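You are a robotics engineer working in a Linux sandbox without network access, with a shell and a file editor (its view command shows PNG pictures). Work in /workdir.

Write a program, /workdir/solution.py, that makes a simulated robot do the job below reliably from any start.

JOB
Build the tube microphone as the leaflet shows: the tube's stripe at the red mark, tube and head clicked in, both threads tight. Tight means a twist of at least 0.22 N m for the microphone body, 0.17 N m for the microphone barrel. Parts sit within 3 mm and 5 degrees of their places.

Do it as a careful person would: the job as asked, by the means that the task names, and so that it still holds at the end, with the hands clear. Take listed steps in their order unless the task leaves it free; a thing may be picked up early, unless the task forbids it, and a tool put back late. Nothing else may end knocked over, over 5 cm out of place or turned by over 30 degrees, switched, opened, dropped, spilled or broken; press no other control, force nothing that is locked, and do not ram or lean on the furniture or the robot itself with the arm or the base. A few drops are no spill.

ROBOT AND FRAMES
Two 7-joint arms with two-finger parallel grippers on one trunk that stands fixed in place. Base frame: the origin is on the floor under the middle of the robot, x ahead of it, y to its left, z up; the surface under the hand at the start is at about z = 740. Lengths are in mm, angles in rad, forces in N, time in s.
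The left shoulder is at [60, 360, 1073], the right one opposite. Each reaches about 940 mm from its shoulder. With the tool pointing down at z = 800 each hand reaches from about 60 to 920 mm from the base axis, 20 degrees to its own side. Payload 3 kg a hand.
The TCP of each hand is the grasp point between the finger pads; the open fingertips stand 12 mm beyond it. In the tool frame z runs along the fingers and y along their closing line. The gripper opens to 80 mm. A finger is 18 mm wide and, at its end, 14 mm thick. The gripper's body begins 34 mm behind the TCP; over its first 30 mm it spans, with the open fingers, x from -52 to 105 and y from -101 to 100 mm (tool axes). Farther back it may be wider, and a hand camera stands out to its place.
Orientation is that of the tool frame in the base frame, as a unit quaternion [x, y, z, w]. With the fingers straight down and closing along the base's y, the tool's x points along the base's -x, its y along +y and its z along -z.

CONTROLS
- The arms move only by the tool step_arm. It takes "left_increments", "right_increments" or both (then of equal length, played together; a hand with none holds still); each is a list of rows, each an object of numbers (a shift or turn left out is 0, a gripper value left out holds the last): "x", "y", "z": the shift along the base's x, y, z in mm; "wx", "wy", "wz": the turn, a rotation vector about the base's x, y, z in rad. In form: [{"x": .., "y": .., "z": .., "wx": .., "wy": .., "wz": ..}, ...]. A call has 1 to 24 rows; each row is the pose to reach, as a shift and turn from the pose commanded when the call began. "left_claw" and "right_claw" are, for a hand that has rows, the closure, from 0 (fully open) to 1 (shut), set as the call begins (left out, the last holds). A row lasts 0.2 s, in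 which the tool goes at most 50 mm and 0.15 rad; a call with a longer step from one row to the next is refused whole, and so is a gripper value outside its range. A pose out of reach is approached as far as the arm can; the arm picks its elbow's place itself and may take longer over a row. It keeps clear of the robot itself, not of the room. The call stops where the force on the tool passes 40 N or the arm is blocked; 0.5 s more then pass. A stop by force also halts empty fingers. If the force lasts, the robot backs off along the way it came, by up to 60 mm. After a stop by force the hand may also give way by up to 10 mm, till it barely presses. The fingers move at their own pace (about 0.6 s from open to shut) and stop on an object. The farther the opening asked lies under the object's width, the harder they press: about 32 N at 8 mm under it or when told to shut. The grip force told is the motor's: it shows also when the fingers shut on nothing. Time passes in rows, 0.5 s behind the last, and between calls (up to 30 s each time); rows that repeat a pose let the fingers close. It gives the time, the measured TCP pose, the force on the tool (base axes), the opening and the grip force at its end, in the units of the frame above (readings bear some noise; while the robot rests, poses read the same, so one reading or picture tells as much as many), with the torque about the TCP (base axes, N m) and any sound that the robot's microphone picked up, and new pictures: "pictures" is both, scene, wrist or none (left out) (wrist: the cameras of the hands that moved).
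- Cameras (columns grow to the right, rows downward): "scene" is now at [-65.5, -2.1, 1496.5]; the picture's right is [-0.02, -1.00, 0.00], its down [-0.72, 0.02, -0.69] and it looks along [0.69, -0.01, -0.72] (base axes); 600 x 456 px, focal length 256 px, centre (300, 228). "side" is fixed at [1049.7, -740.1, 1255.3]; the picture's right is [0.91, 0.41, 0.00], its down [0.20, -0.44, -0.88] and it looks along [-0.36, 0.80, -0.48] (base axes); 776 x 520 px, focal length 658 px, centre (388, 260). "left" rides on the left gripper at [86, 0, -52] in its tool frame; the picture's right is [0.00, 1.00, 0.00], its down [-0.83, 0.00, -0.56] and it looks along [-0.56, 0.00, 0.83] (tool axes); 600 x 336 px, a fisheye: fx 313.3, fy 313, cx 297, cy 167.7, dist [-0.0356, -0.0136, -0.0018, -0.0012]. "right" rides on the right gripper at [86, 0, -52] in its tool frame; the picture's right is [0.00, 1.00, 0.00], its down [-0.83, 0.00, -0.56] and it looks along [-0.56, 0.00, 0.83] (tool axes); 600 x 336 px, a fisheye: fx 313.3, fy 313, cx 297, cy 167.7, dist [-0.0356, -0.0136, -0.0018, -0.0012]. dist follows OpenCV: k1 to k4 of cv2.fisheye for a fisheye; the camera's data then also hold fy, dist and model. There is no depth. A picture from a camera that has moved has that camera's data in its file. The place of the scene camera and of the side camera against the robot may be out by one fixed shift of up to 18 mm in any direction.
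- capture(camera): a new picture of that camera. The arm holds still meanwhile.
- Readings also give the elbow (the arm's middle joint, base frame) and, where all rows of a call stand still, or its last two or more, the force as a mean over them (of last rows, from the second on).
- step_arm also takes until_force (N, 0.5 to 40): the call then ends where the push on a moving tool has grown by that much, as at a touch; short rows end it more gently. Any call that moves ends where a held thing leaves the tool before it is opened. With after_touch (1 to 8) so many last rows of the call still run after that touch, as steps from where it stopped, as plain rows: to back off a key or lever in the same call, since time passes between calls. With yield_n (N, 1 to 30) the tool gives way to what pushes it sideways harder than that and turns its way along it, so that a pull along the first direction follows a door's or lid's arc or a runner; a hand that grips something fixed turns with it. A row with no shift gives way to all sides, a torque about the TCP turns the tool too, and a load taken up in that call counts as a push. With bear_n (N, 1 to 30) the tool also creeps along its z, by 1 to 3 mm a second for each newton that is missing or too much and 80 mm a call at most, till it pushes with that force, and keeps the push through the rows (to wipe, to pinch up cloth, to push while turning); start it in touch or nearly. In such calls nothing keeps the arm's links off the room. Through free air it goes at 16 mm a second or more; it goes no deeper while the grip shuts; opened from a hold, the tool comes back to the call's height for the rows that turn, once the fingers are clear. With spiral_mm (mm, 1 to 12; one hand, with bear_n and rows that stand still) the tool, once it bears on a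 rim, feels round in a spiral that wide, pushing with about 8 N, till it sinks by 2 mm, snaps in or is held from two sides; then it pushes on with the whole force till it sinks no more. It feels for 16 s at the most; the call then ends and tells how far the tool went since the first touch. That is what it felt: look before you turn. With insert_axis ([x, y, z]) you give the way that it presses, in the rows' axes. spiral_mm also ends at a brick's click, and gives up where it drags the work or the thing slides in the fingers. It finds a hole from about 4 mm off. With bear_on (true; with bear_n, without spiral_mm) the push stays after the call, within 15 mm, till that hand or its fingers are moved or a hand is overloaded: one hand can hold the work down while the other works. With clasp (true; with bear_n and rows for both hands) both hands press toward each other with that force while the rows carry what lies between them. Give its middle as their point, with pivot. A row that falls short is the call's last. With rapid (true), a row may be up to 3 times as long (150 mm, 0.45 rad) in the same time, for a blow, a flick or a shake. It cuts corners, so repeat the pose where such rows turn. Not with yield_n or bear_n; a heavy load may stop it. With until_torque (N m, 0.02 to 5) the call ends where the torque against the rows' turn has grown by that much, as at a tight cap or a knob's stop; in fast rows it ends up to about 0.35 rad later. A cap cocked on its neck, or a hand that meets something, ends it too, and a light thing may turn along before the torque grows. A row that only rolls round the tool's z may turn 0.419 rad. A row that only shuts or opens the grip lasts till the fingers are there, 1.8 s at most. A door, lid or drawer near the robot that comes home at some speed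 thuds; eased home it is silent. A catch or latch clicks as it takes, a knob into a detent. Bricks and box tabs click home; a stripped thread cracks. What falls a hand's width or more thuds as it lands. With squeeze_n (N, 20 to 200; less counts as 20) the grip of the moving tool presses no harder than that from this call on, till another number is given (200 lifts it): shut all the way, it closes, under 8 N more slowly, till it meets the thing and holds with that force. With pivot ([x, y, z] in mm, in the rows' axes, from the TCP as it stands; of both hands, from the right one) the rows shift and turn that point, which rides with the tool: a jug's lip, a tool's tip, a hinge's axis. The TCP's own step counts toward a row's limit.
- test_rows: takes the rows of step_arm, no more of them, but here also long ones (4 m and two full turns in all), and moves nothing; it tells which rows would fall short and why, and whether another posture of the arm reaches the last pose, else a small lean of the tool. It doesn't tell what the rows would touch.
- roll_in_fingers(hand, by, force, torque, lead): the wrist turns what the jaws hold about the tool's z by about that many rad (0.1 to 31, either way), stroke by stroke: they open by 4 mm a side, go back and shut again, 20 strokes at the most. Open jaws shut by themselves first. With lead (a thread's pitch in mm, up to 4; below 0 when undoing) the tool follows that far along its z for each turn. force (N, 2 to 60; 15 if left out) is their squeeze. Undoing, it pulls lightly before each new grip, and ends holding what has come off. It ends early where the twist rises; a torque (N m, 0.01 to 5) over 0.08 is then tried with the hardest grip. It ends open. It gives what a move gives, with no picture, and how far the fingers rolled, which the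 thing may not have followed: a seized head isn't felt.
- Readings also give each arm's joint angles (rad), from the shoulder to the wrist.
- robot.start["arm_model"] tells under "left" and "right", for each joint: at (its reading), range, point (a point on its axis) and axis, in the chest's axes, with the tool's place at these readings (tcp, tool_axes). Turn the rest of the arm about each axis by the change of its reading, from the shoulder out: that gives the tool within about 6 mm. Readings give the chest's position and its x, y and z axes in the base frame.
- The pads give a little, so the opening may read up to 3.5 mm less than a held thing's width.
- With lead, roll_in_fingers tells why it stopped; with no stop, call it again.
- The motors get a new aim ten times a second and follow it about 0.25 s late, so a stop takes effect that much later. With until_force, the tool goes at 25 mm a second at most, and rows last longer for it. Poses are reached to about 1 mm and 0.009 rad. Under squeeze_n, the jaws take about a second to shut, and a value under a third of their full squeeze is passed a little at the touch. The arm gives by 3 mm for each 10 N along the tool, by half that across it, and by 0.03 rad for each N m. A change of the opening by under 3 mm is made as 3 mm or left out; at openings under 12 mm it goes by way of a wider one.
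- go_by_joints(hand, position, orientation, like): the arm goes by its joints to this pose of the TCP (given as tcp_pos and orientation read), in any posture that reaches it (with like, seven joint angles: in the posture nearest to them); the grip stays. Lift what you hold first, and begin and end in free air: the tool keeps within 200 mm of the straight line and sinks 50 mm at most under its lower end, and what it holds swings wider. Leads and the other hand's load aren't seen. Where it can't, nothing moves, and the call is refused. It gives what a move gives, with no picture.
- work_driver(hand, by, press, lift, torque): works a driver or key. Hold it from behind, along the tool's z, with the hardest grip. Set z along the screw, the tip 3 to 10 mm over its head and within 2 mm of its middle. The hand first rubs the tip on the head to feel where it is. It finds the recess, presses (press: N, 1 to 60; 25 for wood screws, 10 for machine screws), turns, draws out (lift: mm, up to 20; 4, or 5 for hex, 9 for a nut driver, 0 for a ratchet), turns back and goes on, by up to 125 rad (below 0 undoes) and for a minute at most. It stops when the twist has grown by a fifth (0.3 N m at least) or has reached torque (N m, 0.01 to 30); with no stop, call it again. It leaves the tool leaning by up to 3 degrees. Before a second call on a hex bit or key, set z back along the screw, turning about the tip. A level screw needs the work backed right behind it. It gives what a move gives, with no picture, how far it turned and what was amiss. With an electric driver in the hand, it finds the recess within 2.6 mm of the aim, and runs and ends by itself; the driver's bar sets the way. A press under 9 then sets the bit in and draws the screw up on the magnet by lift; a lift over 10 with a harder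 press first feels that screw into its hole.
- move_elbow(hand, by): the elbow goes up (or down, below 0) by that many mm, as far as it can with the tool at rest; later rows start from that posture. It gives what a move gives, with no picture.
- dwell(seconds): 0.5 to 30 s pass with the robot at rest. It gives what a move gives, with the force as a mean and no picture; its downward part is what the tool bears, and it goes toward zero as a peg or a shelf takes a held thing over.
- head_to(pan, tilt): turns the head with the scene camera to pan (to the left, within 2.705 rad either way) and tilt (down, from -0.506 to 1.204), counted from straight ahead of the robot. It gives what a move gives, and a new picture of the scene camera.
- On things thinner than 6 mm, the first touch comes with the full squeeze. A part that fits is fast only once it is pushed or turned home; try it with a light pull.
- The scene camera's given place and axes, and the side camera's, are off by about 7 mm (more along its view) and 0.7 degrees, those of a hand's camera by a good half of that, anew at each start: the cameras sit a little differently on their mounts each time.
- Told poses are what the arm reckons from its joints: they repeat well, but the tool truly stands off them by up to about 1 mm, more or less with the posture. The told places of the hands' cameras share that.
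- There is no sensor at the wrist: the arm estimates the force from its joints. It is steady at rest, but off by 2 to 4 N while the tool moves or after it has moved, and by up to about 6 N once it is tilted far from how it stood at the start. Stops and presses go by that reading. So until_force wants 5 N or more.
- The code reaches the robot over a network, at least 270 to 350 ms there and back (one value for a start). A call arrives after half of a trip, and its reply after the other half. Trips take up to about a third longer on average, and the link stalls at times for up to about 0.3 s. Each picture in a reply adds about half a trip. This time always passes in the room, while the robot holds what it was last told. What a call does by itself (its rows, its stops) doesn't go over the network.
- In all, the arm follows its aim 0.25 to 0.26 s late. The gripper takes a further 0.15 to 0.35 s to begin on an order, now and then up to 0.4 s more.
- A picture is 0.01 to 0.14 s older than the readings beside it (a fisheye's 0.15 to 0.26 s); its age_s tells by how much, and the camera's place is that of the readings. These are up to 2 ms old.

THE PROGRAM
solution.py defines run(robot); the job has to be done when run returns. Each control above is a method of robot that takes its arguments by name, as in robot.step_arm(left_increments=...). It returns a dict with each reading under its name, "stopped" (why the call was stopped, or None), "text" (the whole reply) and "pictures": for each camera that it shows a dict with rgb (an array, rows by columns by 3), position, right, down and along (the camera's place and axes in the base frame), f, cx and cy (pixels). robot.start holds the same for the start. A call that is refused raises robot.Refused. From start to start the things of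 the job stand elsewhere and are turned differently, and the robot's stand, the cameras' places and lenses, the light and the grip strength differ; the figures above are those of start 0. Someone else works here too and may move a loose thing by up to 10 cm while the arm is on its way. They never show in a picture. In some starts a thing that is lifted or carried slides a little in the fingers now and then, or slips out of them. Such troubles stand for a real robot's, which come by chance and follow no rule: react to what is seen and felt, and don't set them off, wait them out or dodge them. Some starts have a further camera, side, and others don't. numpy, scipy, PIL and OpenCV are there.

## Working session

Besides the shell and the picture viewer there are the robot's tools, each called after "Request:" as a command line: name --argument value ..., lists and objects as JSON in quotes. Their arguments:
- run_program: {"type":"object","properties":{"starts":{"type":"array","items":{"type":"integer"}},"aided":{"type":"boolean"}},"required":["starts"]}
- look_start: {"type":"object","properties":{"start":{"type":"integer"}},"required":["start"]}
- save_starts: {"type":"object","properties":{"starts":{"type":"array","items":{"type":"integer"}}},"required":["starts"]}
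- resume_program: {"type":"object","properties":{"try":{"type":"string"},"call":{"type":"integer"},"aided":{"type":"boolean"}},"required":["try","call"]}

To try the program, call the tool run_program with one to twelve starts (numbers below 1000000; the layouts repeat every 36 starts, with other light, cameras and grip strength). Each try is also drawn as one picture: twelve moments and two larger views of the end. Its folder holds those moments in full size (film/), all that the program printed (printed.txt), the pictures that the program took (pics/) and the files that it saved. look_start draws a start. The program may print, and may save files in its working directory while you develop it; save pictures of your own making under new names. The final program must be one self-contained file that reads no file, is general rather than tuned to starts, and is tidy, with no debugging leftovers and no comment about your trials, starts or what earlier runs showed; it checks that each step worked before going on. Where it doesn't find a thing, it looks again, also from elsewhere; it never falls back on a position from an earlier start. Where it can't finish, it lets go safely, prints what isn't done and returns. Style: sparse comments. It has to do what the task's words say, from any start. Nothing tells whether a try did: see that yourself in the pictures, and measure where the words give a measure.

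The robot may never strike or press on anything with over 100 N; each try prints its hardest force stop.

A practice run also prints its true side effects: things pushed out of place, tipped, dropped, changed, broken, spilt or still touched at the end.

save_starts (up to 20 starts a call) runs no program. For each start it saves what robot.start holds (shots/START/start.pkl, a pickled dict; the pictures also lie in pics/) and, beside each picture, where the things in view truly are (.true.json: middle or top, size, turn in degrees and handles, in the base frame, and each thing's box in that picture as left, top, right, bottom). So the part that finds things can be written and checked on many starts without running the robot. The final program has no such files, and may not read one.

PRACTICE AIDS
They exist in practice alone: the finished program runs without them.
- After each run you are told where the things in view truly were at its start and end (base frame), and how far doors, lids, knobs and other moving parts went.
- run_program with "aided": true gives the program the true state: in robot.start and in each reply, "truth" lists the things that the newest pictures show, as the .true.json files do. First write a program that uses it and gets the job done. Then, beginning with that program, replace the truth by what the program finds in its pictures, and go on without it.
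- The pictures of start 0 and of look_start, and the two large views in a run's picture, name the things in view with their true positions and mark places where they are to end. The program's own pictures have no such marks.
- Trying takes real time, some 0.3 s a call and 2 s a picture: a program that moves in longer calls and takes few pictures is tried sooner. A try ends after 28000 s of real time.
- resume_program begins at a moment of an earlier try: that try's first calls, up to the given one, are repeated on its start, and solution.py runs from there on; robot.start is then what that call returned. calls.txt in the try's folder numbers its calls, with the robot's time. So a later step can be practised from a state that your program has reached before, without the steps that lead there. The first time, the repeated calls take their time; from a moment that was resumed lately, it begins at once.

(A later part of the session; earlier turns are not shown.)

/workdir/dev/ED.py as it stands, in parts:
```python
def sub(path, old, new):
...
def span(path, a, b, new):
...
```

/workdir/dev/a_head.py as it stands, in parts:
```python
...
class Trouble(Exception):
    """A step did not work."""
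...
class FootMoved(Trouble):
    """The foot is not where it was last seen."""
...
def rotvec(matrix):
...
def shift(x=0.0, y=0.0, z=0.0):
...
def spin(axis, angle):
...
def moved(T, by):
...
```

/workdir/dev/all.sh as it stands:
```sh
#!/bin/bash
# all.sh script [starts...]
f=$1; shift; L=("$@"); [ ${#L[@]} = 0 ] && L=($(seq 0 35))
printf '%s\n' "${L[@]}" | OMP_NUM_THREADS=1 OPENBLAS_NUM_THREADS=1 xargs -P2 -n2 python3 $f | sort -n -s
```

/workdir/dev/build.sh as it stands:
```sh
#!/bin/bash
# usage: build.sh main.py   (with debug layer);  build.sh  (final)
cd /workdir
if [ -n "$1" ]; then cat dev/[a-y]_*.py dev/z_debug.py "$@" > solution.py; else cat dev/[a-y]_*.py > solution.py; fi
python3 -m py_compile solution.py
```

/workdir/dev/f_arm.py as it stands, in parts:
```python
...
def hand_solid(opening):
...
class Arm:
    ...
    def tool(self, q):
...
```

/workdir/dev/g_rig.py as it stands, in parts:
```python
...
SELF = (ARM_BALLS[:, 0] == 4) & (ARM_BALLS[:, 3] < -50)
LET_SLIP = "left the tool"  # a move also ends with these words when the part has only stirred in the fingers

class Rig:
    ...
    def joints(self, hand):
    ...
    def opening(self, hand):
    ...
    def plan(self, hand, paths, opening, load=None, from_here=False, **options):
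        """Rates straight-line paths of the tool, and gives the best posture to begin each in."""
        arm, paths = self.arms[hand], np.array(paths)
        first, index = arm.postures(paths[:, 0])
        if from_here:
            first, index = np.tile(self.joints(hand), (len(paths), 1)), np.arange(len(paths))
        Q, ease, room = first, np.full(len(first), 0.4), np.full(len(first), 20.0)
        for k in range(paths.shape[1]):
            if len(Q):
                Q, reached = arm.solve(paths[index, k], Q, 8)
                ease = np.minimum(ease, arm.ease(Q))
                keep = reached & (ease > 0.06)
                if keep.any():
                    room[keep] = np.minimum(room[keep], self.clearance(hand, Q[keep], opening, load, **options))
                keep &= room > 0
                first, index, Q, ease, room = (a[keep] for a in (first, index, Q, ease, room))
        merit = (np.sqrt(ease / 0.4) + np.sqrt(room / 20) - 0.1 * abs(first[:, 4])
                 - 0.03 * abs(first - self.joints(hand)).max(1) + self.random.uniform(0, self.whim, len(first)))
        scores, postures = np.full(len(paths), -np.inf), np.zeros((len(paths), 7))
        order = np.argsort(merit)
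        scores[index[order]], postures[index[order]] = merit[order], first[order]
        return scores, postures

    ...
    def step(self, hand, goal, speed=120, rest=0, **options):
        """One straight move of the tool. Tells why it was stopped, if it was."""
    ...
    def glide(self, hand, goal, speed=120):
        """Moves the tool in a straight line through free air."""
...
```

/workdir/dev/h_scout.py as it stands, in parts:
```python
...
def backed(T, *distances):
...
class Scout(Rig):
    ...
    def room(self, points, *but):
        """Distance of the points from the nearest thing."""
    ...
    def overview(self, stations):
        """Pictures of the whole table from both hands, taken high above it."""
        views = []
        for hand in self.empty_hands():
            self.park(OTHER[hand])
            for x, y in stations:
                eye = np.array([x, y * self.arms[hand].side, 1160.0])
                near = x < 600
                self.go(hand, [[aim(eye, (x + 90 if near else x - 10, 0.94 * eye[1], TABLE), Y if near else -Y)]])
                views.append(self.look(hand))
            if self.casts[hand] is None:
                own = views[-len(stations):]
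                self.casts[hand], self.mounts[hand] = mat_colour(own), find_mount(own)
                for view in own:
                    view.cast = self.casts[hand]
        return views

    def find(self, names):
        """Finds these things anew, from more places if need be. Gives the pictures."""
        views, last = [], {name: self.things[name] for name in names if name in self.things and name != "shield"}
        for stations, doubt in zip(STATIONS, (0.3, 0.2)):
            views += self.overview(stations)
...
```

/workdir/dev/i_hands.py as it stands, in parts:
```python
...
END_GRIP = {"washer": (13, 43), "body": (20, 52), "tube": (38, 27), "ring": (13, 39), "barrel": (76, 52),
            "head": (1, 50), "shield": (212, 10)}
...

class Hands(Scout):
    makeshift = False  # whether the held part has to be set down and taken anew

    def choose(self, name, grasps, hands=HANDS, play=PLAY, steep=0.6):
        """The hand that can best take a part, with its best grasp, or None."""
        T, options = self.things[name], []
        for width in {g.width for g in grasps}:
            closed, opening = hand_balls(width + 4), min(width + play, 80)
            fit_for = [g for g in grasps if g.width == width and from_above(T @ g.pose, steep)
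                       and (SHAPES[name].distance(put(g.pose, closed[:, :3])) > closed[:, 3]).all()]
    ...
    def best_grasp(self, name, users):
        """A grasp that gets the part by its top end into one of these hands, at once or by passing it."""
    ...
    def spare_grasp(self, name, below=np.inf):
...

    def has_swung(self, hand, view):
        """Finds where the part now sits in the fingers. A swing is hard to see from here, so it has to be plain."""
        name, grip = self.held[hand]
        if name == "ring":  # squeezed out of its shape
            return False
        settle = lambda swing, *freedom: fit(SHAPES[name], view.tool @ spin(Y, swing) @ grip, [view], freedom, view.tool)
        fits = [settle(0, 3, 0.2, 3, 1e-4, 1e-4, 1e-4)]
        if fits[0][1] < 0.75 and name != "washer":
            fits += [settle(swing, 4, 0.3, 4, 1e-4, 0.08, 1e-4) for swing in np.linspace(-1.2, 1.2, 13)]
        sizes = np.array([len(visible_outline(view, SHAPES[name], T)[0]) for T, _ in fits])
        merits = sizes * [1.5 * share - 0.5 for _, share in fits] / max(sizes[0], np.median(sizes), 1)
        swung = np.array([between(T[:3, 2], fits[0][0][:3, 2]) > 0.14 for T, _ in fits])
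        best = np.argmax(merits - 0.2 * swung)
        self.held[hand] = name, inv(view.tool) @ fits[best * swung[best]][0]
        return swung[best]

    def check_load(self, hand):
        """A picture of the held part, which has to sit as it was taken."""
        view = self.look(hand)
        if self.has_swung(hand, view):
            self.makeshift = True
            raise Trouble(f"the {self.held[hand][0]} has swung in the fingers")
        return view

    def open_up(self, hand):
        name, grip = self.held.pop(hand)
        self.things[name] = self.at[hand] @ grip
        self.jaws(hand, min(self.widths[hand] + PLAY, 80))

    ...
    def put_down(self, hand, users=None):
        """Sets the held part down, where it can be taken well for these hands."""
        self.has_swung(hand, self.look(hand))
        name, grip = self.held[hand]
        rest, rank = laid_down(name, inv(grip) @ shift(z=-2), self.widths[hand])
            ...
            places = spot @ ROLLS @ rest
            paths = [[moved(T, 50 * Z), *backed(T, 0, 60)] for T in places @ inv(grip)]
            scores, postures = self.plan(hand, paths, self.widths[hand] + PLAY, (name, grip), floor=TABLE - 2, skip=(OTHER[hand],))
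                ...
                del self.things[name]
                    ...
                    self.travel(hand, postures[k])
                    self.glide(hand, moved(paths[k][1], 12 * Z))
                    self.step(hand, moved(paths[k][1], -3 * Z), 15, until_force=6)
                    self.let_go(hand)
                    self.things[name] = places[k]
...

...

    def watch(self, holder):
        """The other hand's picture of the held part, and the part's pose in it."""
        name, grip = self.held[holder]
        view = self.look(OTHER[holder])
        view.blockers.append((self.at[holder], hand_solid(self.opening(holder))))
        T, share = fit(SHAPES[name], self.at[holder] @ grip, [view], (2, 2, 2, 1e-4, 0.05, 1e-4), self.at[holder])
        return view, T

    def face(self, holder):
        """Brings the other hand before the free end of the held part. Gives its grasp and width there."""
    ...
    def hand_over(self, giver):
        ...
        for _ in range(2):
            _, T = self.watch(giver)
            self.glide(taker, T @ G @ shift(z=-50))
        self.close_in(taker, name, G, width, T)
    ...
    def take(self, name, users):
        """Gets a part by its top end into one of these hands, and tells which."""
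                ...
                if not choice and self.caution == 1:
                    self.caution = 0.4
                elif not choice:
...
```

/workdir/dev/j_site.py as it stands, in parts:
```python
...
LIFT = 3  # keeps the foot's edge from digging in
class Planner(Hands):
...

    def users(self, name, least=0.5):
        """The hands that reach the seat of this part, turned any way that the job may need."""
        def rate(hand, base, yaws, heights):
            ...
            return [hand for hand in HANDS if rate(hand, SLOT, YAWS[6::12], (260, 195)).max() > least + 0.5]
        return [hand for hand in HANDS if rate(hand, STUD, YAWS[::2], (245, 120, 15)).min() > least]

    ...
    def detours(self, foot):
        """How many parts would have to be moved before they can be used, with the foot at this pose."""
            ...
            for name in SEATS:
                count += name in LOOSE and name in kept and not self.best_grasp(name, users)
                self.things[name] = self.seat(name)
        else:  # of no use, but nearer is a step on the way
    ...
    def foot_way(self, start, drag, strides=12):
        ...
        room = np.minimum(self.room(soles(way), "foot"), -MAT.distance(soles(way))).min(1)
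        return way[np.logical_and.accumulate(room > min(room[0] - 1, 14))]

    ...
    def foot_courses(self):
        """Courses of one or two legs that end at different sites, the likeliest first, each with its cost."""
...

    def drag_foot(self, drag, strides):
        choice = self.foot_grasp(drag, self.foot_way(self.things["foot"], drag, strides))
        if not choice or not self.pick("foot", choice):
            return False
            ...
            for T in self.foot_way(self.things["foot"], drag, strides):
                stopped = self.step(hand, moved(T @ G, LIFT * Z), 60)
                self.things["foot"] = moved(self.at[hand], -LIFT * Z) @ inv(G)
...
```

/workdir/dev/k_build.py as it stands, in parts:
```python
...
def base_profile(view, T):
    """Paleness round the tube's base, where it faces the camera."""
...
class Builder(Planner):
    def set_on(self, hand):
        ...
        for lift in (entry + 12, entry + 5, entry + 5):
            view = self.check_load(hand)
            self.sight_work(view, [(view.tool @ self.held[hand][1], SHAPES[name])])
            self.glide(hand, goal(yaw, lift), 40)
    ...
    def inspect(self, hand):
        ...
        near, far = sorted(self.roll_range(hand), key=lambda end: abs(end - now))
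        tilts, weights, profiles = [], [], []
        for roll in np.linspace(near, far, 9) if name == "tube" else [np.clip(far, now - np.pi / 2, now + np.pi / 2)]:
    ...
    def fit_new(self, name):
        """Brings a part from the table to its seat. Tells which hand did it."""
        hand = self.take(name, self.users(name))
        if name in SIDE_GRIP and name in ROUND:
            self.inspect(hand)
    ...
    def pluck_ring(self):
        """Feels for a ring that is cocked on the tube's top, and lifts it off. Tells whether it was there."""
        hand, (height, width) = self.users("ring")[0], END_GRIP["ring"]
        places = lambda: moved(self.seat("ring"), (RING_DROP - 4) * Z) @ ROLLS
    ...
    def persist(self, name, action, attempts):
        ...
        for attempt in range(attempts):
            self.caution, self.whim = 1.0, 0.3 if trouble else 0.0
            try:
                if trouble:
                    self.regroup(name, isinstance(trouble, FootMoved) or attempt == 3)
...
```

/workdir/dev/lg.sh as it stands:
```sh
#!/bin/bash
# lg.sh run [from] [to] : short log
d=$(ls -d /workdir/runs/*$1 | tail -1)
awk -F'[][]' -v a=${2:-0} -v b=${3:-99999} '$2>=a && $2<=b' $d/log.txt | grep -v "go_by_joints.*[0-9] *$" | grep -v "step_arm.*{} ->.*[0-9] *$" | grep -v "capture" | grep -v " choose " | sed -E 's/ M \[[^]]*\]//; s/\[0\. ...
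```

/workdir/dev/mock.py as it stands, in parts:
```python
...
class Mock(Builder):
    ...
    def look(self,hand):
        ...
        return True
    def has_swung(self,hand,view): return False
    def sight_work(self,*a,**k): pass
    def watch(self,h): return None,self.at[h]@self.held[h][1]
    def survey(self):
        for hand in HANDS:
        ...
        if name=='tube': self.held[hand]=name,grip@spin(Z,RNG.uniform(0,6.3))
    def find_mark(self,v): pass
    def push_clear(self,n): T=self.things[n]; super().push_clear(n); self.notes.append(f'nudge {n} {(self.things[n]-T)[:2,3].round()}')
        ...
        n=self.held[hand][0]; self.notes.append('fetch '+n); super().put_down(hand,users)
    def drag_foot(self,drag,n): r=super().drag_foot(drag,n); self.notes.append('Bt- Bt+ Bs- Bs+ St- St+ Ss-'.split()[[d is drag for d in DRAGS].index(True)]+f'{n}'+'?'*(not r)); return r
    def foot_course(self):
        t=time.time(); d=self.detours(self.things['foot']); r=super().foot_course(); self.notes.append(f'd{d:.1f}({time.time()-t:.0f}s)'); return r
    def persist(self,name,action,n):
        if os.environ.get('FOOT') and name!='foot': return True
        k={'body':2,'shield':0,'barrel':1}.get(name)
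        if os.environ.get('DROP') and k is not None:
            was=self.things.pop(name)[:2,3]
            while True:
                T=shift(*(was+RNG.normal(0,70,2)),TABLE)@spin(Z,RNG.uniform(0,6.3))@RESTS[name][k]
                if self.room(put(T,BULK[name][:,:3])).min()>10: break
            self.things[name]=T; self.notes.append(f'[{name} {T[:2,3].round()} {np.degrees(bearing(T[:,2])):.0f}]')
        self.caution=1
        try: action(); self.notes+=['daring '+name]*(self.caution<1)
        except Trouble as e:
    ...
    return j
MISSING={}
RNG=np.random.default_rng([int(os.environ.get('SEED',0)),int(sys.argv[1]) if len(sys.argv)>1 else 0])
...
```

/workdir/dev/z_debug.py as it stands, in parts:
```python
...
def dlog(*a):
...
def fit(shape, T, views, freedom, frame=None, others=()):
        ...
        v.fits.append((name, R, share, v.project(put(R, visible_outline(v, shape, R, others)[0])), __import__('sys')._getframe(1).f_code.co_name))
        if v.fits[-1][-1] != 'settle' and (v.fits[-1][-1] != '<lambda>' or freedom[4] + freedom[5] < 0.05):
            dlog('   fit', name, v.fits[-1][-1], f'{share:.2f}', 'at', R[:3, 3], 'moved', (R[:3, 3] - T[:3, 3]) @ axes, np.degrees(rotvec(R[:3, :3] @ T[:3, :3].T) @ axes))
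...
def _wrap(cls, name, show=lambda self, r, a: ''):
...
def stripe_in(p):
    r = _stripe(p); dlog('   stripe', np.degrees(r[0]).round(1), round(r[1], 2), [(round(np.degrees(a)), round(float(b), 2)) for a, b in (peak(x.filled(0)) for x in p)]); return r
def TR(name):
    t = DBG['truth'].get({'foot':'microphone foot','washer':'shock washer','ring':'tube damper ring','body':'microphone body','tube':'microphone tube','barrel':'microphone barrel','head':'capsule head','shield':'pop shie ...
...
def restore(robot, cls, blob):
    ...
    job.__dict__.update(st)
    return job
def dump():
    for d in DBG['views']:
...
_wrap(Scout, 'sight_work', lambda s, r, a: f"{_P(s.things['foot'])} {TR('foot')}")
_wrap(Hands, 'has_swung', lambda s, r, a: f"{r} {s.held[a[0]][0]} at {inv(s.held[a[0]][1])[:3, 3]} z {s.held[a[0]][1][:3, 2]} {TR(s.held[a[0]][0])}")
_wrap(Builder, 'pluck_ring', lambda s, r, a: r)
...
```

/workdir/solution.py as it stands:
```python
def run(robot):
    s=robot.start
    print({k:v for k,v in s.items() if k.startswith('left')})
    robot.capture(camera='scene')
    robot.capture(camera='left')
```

```bash
cd /workdir/dev; sleep 100; tail -5 /tmp/bash_jobs.1000/571ef6426df0/stdout; W=200 ./lg.sh 038_start199 | grep -B12 -A8 "PRINT.*foot isn" | cut -c1-200; W=200 ./lg.sh 038_start201 | grep -B14 -A10 "PRINT.*ring" | cut -c1-200
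```

```text
204 lea 0.48 | rac 0.48 | shi 0.50 | foo 0.58 | rin 0.57 | bar 0.54 | bod 0.41 | !!tub 0.41 11/42 | hea 0.52 | was 0.54
206 lea 0.38 | rac 0.45 | shi 0.50 | foo 0.51 | rin 0.35 | bar 0.56 | bod 0.40 | !!tub 0.39 5/15 | hea 0.42 2/6 | was 0.48
209 lea 0.33 | rac 0.59 | shi 0.65 | foo 0.54 | rin 0.60 | bar 0.57 | bod 0.48 | !!tub 0.55 14/62 | hea 0.48 | was 0.63
212 lea 0.41 | rac 0.45 | shi 0.48 | foo 0.60 | rin 0.49 | bar 0.58 | bod 0.48 | !!tub 0.41 19/95 | hea 0.48 | was 0.66
215 lea 0.42 | rac 0.56 | shi 0.62 | foo 0.63 | rin 0.54 | bar 0.58 | bod 0.49 | tub 0.43 2/8 | hea 0.49 | was 0.68
[24] best barrel q 0.62 [ 909.83 -153.04 766.8 ] hd 175 tilt 90
[24] best body q 0.52 [583.63 -15.12 740. ] hd 1 tilt 0
[24] best tube q 0.47 [555.09 213.79 758.08] hd 176 tilt 96
[24] best head q 0.58 [750.44 316.57 765.05] hd 0 tilt 90
[24] best washer q 0.71 [ 524.67 -123.2 740. ] hd 0 tilt 0
[28] spot tube True [555.53 212.69 757.82] hd 173 tilt 96
[28] CHECKPOINT foot
[28] foot_course [734.9 14.65 740. ] hd -19 tilt 0 -> [(1, 4, '[736.46 57.17 740. ] hd 15 tilt 0')]
[29] t94 step_arm left {'left_claw': 0.47} -> [540.9 214.3 866.6] F [ 0. -1.1 -1.3] w 42.0 0.0 
[32] fit group <lambda> 0.85 at [733.62 14.85 739.63] moved [-1.27 -0.22 -0.37] [-0. 0. 0.12]
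[32] sight_work [733.62 14.85 739.63] hd -19 tilt 0 TRUE foot [734.0, 15.0, 762.0] yaw -19.0 tilt 0 z [740.0, 785.0]
[35] fit group <lambda> 0.18 at [738.37 9.46 739.99] moved [ 6.26 -3.53 -0.01] [-0. -0. -1.3]
[35] PRINT Trouble with the foot: the foot isn't where it was.
[66] best foot q 0.64 [712.11 -71.27 740. ] hd -15 tilt 0
[66] foot_course [712.11 -71.27 740. ] hd -15 tilt 0 -> [(4, 5, '[750.57 -10.27 740. ] hd -49 tilt 0'), (2, 3, '[715.45 30.74 740. ] hd -49 tilt 0')]
[67] t196 step_arm right {'right_claw': 0.68} -> [ 685.2 -336.3 1070.3] F [-1.3 -0.3 0.7] w 26.2 0.0 
[69] fit group <lambda> 0.93 at [712. -71.11 740.05] moved [-0.14 0.12 0.05] [-0. 0. -0.09]
[69] sight_work [712. -71.11 740.05] hd -15 tilt 0 TRUE foot [712.0, -71.0, 762.0] yaw -15.0 tilt 0 z [740.0, 785.0]
[72] fit group <lambda> 0.85 at [711.79 -70.66 739.47] moved [-0.33 0.39 -0.53] [-0. 0. 0.03]
[72] sight_work [711.79 -70.66 739.47] hd -15 tilt 0 TRUE foot [712.0, -71.0, 762.0] yaw -15.0 tilt 0 z [740.0, 785.0]
[76] t208 step_arm right [ -0. 0. -25. 0. 0. 0.] {'until_force': 12} -> [682.3 -62.7 772.8] F [-0.3 -0.5 2. ] w 26.2 0.0 
[240] sight_work [681.89 -61.61 739.68] hd -121 tilt 0 TRUE foot [682.0, -62.0, 762.0] yaw -121.0 tilt 0 z [740.0, 785.0]
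[242] has_swung left False ring at [ 0. -0. 13.] z [-0. -0. -1.] TRUE ring [697.0, -35.0, 889.0] yaw -104.0 tilt 1 z [882.0, 895.0]
[242] fit group <lambda> 0.79 at [681.89 -61.66 739.72] moved [ 0.05 0.03 -0.28] [-0. 0. 0.01]
[242] sight_work [681.89 -61.66 739.72] hd -121 tilt 0 TRUE foot [682.0, -62.0, 762.0] yaw -121.0 tilt 0 z [740.0, 785.0]
[244] t580 step_arm left [ 0. 0. -17. 0. 0. 0.] {'until_force': 7} -> [696.7 -36. 878.9] F [-1.8 1.9 1.3] w 37.3 17.9 
[244] height left ring 30.0
[244] height left ring 30.0
[245] t582 step_arm left {'left_claw': 0.37} -> [696.7 -35.9 878.8] F [-1.8 2. 1.4] w 50.2 0.0 
[247] fit group <lambda> 0.73 at [682.34 -61.38 739.73] moved [-0.47 0.24 -0.27] [-0. 0. 0.14]
[247] sight_work [682.34 -61.38 739.73] hd -120 tilt 0 TRUE foot [682.0, -62.0, 762.0] yaw -121.0 tilt 0 z [740.0, 785.0]
[247] fit ring <genexpr> 0.54 at [698.1 -35.68 836.59] moved [ 0.07 -0.21 0.47] [-0. -0.03 0. ]
[247] fit ring <genexpr> 0.68 at [699.23 -36.18 839.37] moved [ 1.2 -0.7 -0.75] [0.04 0.09 0. ]
[247] fit ring <genexpr> 0.76 at [700.33 -36.34 841.9 ] moved [ 2.3 -0.86 -2.21] [ 0.11 0.2 -0. ]
[247] stands_at ring 5.8 TRUE ring [697.0, -36.0, 844.0] yaw -104.0 tilt 0 z [838.0, 850.0]
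[247] PRINT Trouble with the ring: the ring doesn't sit in its place.
[252] fit group <lambda> 0.63 at [681.96 -61.1 739.83] moved [-0.05 -0.47 -0.17] [ 0. 0. -0.33]
[252] sight_work [681.96 -61.1 739.83] hd -121 tilt 0 TRUE foot [682.0, -62.0, 762.0] yaw -121.0 tilt 0 z [740.0, 785.0]
[252] fit ring <genexpr> 0.67 at [697.61 -35.48 837.22] moved [-0.19 -0.19 1.01] [ 0.09 -0.05 0. ]
[252] fit ring <genexpr> 0.75 at [698.66 -35.05 839.66] moved [ 0.86 0.23 -0.55] [-0.02 0.11 0. ]
[252] fit ring <genexpr> 0.73 at [699.41 -34.62 841.68] moved [ 1.61 0.67 -2.53] [-0.08 0.28 -0. ]
[252] stands_at ring 3.5 TRUE ring [697.0, -36.0, 844.0] yaw -104.0 tilt 0 z [838.0, 850.0]
[255] t606 step_arm left {'left_claw': 0.61} -> [ 399.9 520. 1129.8] F [-2.2 2.2 0.6] w 31.3 0.0 
[258] fit group <lambda> 0.81 at [682.09 -61.96 739.97] moved [ 0.67 0.55 -0.03] [ 0. -0. 0.28]
[258] sight_work [682.09 -61.96 739.97] hd -120 tilt 0 TRUE foot [682.0, -62.0, 762.0] yaw -121.0 tilt 0 z [740.0, 785.0]
[260] t615 step_arm left [ -0.04 0.07 -22. 0. 0. 0. ] {'until_force': 10} -> [696.9 -36.7 862.3] F [-0.1 1.7 2.7] w 31.3 0.0 stopped in row 8 (left hand): felt; 
```

```bash
cd /workdir/dev; python3 - <<'E'
from ED import *
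span('i_hands.py','    def has_swung(','    def open_up(','''    def check_load(self, hand):
        """A picture of the held part, which also tells how far that has slid in the fingers."""
        view, (name, grip) = self.look(hand), self.held[hand]
        T, share = fit(SHAPES[name], view.tool @ grip, [view], (3, 0.2, 3, 1e-4, 1e-4, 1e-4), view.tool)
        if share > 0.35 and name != "ring":  # the ring is squeezed out of its shape
            self.held[hand] = name, inv(view.tool) @ T
        return view

''')
sub('i_hands.py','''        self.has_swung(hand, self.look(hand))
''','''        self.check_load(hand)
''')
sub('i_hands.py','[[moved(T, 50 * Z), *backed(T, 0, 60)] for T in places','[[moved(T, 65 * Z), *backed(T, 0, 60)] for T in places')
sub('i_hands.py','''                    self.glide(hand, moved(paths[k][1], 12 * Z))
                    self.step(hand, moved(paths[k][1], -3 * Z), 15, until_force=6)
''','''                    for force in (6, 18):  # a part that hangs askew touches early, and is pressed flat
                        if gap(self.at[hand], paths[k][1]) > 6:
                            self.step(hand, moved(paths[k][1], -3 * Z), 18, until_force=force)
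''')
span('i_hands.py','    def watch(','    def face(','''    def watch(self, holder):
        """The other hand's picture of the held part."""
        view = self.look(OTHER[holder])
        view.holder = self.at[holder]
        view.blockers.append((view.holder, hand_solid(self.opening(holder))))
        return view

''')
sub('i_hands.py','''            _, T = self.watch(giver)
''','''            T, _ = held_in(self.watch(giver), *self.held[giver])
''')
sub('i_hands.py','''class Hands(Scout):
''','''def held_in(view, name, grip):
    return fit(SHAPES[name], view.holder @ grip, [view], (2, 2, 2, 1e-4, 0.05, 1e-4), view.holder)


def swing_in(views, name, grip):
    """The angle by which a part has plainly swung between the fingers, or 0."""
    share = lambda swing: np.mean([held_in(view, name, spin(Y, swing) @ grip)[1] for view in views])
    return 0 if share(0) > 0.6 else max(np.arange(-5, 6) / 5, key=lambda swing: share(swing) + 0.12 * (swing == 0))


class Hands(Scout):
''')
span('k_build.py','        tilts, weights, profiles = [], [], []','    def find_mark(','''        views = []
        for roll in np.linspace(near, far, 9) if name == "tube" else [np.clip(far, now - np.pi / 2, now + np.pi / 2)]:
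            self.swing(hand, np.r_[self.joints(hand)[:6], roll])
            views.append(self.watch(hand))
        swing = swing_in(views[::2], name, grip)
        poses = [held_in(view, name, spin(Y, swing) @ grip)[0] for view in views]
        tilts = [rotvec((inv(view.holder) @ T @ inv(grip))[:3, :3])[1] for view, T in zip(views, poses)]
        grip = spin(Y, np.average(tilts, weights=[(view.holder[:3, 1] @ view.tool[:3, 2]) ** 2 for view in views])) @ grip
        self.held[hand] = name, grip
        if swing:
            self.makeshift = True
            raise Trouble(f"the {name} has swung in the fingers")
        if name == "tube":
            angle, strength = stripe_in([base_profile(view, T) for view, T in zip(views, poses)])
            if strength < 0.25:
                raise Trouble("the tube's stripe isn't to be seen")
            self.held[hand] = name, grip @ spin(Z, angle)

''')
sub('k_build.py','''            self.caution, self.whim = 1.0, 0.3 if trouble else 0.0
''','''            self.caution, self.whim = 1.0, 0.3 if trouble else 0.0
            self.makeshift |= attempt % 3 == 2
''')
sub('k_build.py','''        hand = self.take(name, self.users(name))
''','''        users = self.users(name) or self.users(name, 0, np.max)
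        if not users:
            raise FootMoved("the foot is out of reach")
        hand = self.take(name, users)
''')
sub('k_build.py','''        hand, (height, width) = self.users("ring")[0], END_GRIP["ring"]''','''        hand, (height, width) = self.users("ring", 0, np.max)[0], END_GRIP["ring"]''')
sub('j_site.py','''    def users(self, name, least=0.5):
        """The hands that reach the seat of this part, turned any way that the job may need."""''','''    def users(self, name, least=0.5, judge=np.min):
        """The hands that reach the seat of this part well enough, judged over all the ways they may be turned."""''')
sub('j_site.py','if rate(hand, STUD, YAWS[::2], (245, 120, 15)).min() > least]','if judge(rate(hand, STUD, YAWS[::2], (245, 120, 15))) > least]')
sub('j_site.py','''                count += name in LOOSE and name in kept and not self.best_grasp(name, users)
''','''                if name in LOOSE and name in kept and not self.best_grasp(name, users):
                    count += 4 if gap(kept[name], foot) < 250 and not self.spare_grasp(name) else 1
''')
sub('j_site.py','room > min(room[0] - 1, 14))]','room > min(room[0] - 1, 4 + 10 * self.caution))]')
span('j_site.py','    def foot_course(self):','    def drag_foot(','''    def foot_course(self):
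        """The legs that bring the foot to a better site, if there is one."""
        self.caution = 1.0
        needed = sum(name in self.things and not self.best_grasp(name, HANDS) for name in LOOSE)
        least, best = self.detours(self.things["foot"]), []
        for self.caution, enough in ((1.0, needed), (DARING, needed + 3)):
            for course, cost in self.foot_courses() if least > enough else ():
                cost += self.detours(course[-1].way[-1]) if cost + needed < least else np.inf
                if cost < least:
                    least, best = cost, course
        return best

''')
sub('j_site.py','''    def drag_foot(self, drag, strides):
''','''    def drag_foot(self, drag, strides):
        self.caution = DARING
''')
sub('j_site.py','stopped = self.step(hand, moved(T @ G, LIFT * Z), 60)','stopped = self.step(hand, moved(T @ G, LIFT * Z), 40)')
sub('i_hands.py','self.caution = 0.4','self.caution = DARING')
sub('g_rig.py','''LET_SLIP =''','''DARING = 0.4  # the least caution
LET_SLIP =''')
sub('g_rig.py','keep = reached & (ease > 0.06)','keep = reached & (ease > 0.03 + 0.03 * self.caution)')
sub('z_debug.py','''_wrap(Hands, 'has_swung', lambda s, r, a: f"{r} {s.held''','''_wrap(Hands, 'check_load', lambda s, r, a: f"{s.held''')
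sub('z_debug.py','''def TR(name):''','''_swing = swing_in
def swing_in(views, name, grip):
    r = _swing(views, name, grip); dlog('   swing_in', name, r); return r
def TR(name):''')
sub('z_debug.py',"if v.fits[-1][-1] != 'settle' and","if v.fits[-1][-1] != 'settle' and __import__('sys')._getframe(3).f_code.co_name != '<lambda>' and")
sub('mock.py','''    def has_swung(self,hand,view): return False
    def sight_work(self,*a,**k): pass
    def watch(self,h): return None,self.at[h]@self.held[h][1]
''','''    def check_load(self,hand): return self.look(hand)
    def sight_work(self,*a,**k):
        if k.get('doubt') and NOISE:
            stud=k['pivot'][0,3]<0; P=shift(*k['pivot'][:2,3])
            self.things['foot']=self.things['foot']@P@shift(*RNG.normal(0,(2.5,1.5)))@spin(Z,RNG.normal(0,.1 if stud else .015))@inv(P)
    def watch(self,h): return self.at[h]
''')
sub('mock.py','''MISSING={}''','''def held_in(view,name,grip): return view@grip,1
NOISE=int(os.environ.get('SEED',0))>0
MISSING={}''')
sub('mock.py','''    return j
''','''    if NOISE:
        for n in j.things: j.things[n]=moved(j.things[n],(*RNG.normal(0,1.5,2),0))
    if os.environ.get('MOVE'):
        for n in RNG.choice(['foot',*[n for n in LOOSE if n in j.things]],int(os.environ['MOVE']),replace=False):
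            for _ in range(500):
                a=RNG.uniform(0,6.3); d=RNG.uniform(50,100); T=moved(j.things[n],(d*np.cos(a),d*np.sin(a),0)); P=put(T,BULK[n][:,:3])
                if j.room(P,n).min()>15 and P[:,0].max()<960 and P[:,0].min()>380: j.things[n]=T; j.notes.append(f'[{n} {T[:2,3].round()}]'); break
    return j
''')
E
grep -n "has_swung" *.py | grep -v "^T"; time (FOOT=1 SEED=1 ./all.sh mock.py)
```

```text
 0 10 49 d13.0(6s) | Bs+5 | d1.0(2s) | daring foot
 1 11 55 d13.0(7s) | Bt-2 | Bs+3 | d0.0(2s) | daring foot
 2 3 26 d0.0(2s) | daring foot
 3 26 64 d13.0(22s) | Bs+12 | St+6 | d0.0(2s) | daring foot
 4 9 57 d11.3(6s) | Ss-6 | Bs-3 | d0.0(2s) | daring foot
 5 3 21 d1.0(2s) | daring foot
 6 3 22 d0.0(2s) | daring foot
 7 3 25 d0.0(2s) | daring foot
 8 3 21 d0.0(2s) | daring foot
 9 10 60 d12.0(7s) | Bt-5 | Bs+3 | d0.0(2s) | daring foot
10 3 27 d0.0(2s) | daring foot
11 3 21 d0.0(2s) | daring foot
12 3 22 d0.0(2s) | daring foot
13 3 22 d0.0(2s) | daring foot
14 2 23 d0.0(1s) | daring foot
15 19 70 d12.4(16s) | Bs+8 | St+10 | d2.0(2s) | daring foot
16 31 48 d10.0(12s) | Bt+8 | d3.0(17s) | daring foot
17 3 29 d0.0(2s) | daring foot
18 9 39 d10.0(6s) | Bt-4 | d0.0(2s) | daring foot
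19 10 43 d10.0(7s) | Bt+6 | d1.0(2s) | daring foot
20 15 65 d13.0(12s) | Bt+8 | Bs+7 | d0.0(2s) | daring foot
21 11 42 d2.0(8s) | Bt-8 | d1.0(2s) | daring foot
22 3 25 d1.0(2s) | daring foot
23 2 28 d0.0(1s) | daring foot
24 62 36 d10.0(26s) | Ss-2 | d2.0(35s) | daring foot
25 3 22 d1.0(2s) | daring foot
26 21 56 d2.0(18s) | Bt-2 | St-6 | d1.0(2s) | daring foot
27 4 22 d0.0(3s) | daring foot
28 3 21 d0.0(2s) | daring foot
29 14 57 d1.0(5s) | Bs+1 | d1.0(5s) | Bt-1 | d0.0(2s) | daring foot
30 13 67 d10.0(9s) | Bs+2 | Bt-10 | d1.0(2s) | daring foot
31 4 25 d1.0(3s) | daring foot
32 11 50 d11.5(7s) | Bt-9 | d3.0(3s) | daring foot
33 3 25 d0.0(2s) | daring foot
34 4 23 d1.0(3s) | daring foot
35 13 48 d2.0(10s) | St-8 | d0.0(2s) | daring foot
real	3m8.425s
user	5m58.755s
sys	0m2.684s
```

```bash
cd /workdir/dev; sed -i "s/self.notes+=\['daring '+name\]\*(self.caution<1)/self.notes+=['daring '+name]*(self.caution<1 and name!='foot')/" mock.py; (SEED=2 ./all.sh mock.py > /tmp/m2.txt; SEED=3 MOVE=1 ./all.sh mock.py > /tmp/m3.txt) 2>&1; cat /tmp/m2.txt
```

```text
Still running in the background as job /tmp/bash_jobs.1000/b867bf3ea278 (pid 10506).
```

```bash
cat /tmp/m2.txt | cut -c1-260; echo; cat /tmp/m3.txt | cut -c1-300
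```

```text
 0 21 282 d13.0(6s) | Bs+5 | d1.0(2s) | fetch head
 1 20 271 d12.8(7s) | Bt-2 | Bs+3 | d0.0(2s)
 2 13 239 d0.0(2s)
 3 37 276 d13.0(22s) | Bs+10 | St+9 | d0.0(2s)
 4 24 283 d11.3(9s) | Ss-6 | Bs-3 | d0.0(2s)
 5 14 251 d1.0(2s) | fetch head
 6 13 232 d0.0(2s)
 7 12 224 d0.0(2s)
 8 14 232 d0.0(2s)
 9 21 272 d11.9(7s) | Bt-5 | Bs+2 | d0.0(2s)
10 13 248 d0.0(2s)
11 13 234 d0.0(2s)
12 19 270 d1.0(4s) | fetch head
13 14 228 d0.0(2s)
14 12 235 d0.0(1s)
15 32 321 d12.4(16s) | St+10 | St+7 | d1.0(2s) | fetch tube | fetch head
16 46 319 d10.0(13s) | Bt-10 | Bs-7 | d2.0(18s) | fetch head | pass shield
17 13 245 d0.0(2s)
18 21 250 d10.0(7s) | Bt-4 | d0.0(2s)
19 24 272 d10.0(8s) | Bt+7 | d1.0(3s) | fetch barrel
20 31 292 d13.0(17s) | Bt+9 | Bs+6 | d0.0(2s)
21 27 267 d2.0(8s) | Bt-8 | d1.0(2s) | nudge tube [  0. -42.] | daring tube
22 16 262 d1.0(2s) | fetch head
23 12 249 d0.0(1s)
24 76 289 d10.0(29s) | Ss-2 | d2.0(35s) | fetch barrel | pass shield
25 14 256 d1.0(2s) | fetch head
26 33 270 d2.0(20s) | fetch barrel | fetch head
27 15 241 d0.0(3s)
28 12 232 d0.0(2s)
29 19 253 d1.0(5s) | Bs+1 | d0.0(2s)
30 27 290 d10.0(8s) | Bs-1 | d2.0(2s) | fetch tube | fetch head
31 24 252 d1.0(11s) | Bs+2 | d0.0(2s)
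32 26 328 d11.7(6s) | Bt-10 | d3.0(3s) | fetch body | fetch tube | fetch head
33 12 234 d0.0(2s)
34 15 249 d1.0(3s) | fetch tube
35 24 267 d2.0(9s) | St-7 | d0.0(2s)

 0 21 288 [washer [ 708. -187.]] | d13.0(5s) | Bs+6 | d1.0(2s) | fetch head
 1 18 286 [foot [794. -49.]] | d13.0(5s) | Bt-4 | Bs+7 | d0.0(2s)
 2 13 238 [ring [782. -22.]] | d0.0(2s)
 3 34 281 [ring [843. 237.]] | d13.0(20s) | Bs+10 | St+9 | d0.0(2s)
 4 49 329 [ring [604. 199.]] | d11.3(15s) | Ss-6 | Bt-5 | d3.0(11s) | St+8 | Bs-3 | d1.0(6s) | Bs+2 | d0.0(2s)
 5 14 250 [barrel [587.  85.]] | d1.0(2s) | fetch head
 6 13 223 [foot [609.  18.]] | d0.0(2s)
 7 12 225 [tube [797. 366.]] | d0.0(2s)
 8 13 236 [body [621. 172.]] | d0.0(2s)
 9 16 283 [foot [823.  14.]] | d13.0(2s) | St+3 | Bt-6 | d0.0(2s)
10 12 251 [tube [709. 222.]] | d0.0(2s)
11 13 234 [washer [503. 441.]] | d0.0(2s)
12 18 267 [tube [ 514. -115.]] | d1.0(4s) | fetch head
13 14 233 [ring [399. -95.]] | d0.0(2s)
14 12 239 [body [499. -98.]] | d0.0(1s)
15 35 345 [foot [860. 332.]] | d13.0(9s) | St+2 | d4.0(8s) | fetch washer | fetch body | fetch tube | fetch head
16 46 328 [tube [813. 128.]] | d10.0(12s) | Bt+8 | d3.0(17s) | fetch washer | fetch ring | fetch head
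17 14 250 [ring [850. 244.]] | d0.0(2s)
18 21 249 [washer [548. 209.]] | d10.0(7s) | Bt-4 | d0.0(2s)
19 22 279 [head [681. 310.]] | d10.0(6s) | Bt+6 | d1.0(3s) | fetch barrel
20 21 250 [barrel [614. 105.]] | d13.0(8s) | St-9 | d0.0(2s)
21 31 278 [head [840. 254.]] | d2.0(12s) | Bs-1 | Bt-7 | d1.0(2s) | nudge tube [  0. -42.] | daring tube
22 17 262 [tube [ 804. -254.]] | d2.0(2s) | daring tube | fetch head
23 13 249 [body [ 691. -274.]] | d0.0(2s)
24 77 288 [tube [712.  -2.]] | d10.0(25s) | Ss-2 | d2.0(38s) | fetch barrel | pass shield
25 15 259 [ring [ 624. -113.]] | d1.0(2s) | fetch head
26 29 287 [ring [526. 140.]] | d2.0(14s) | Bt+4 | Bs+5 | d1.0(2s) | fetch barrel
27 15 237 [tube [ 517. -112.]] | d0.0(3s)
28 14 255 [barrel [866. -98.]] | d1.0(2s) | fetch barrel
29 21 249 [body [ 506. -101.]] | d10.0(6s) | Bs+3 | d0.0(2s)
30 27 331 [foot [729.  -3.]] | d10.0(7s) | Bs+2 | Bt+12 | d2.0(2s) | fetch tube | fetch head
31 26 252 [washer [827. -47.]] | d1.0(11s) | Bs+2 | d0.0(2s)
32 32 337 [barrel [ 691. -292.]] | d11.4(8s) | Bt-9 | d3.0(3s) | fetch body | fetch tube | fetch head
33 15 247 [washer [812.  13.]] | d0.0(2s)
34 17 249 [head [ 601. -276.]] | d1.0(4s) | fetch tube
35 26 266 [ring [622. 211.]] | d2.0(11s) | St-8 | d0.0(2s)
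```

```bash
cd /workdir; dev/build.sh dev/main.py; cat dev/main.py; wc -l solution.py
```

```text
_run = run
def run(robot):
    try: _run(robot)
    finally: dump()
2046 solution.py
```

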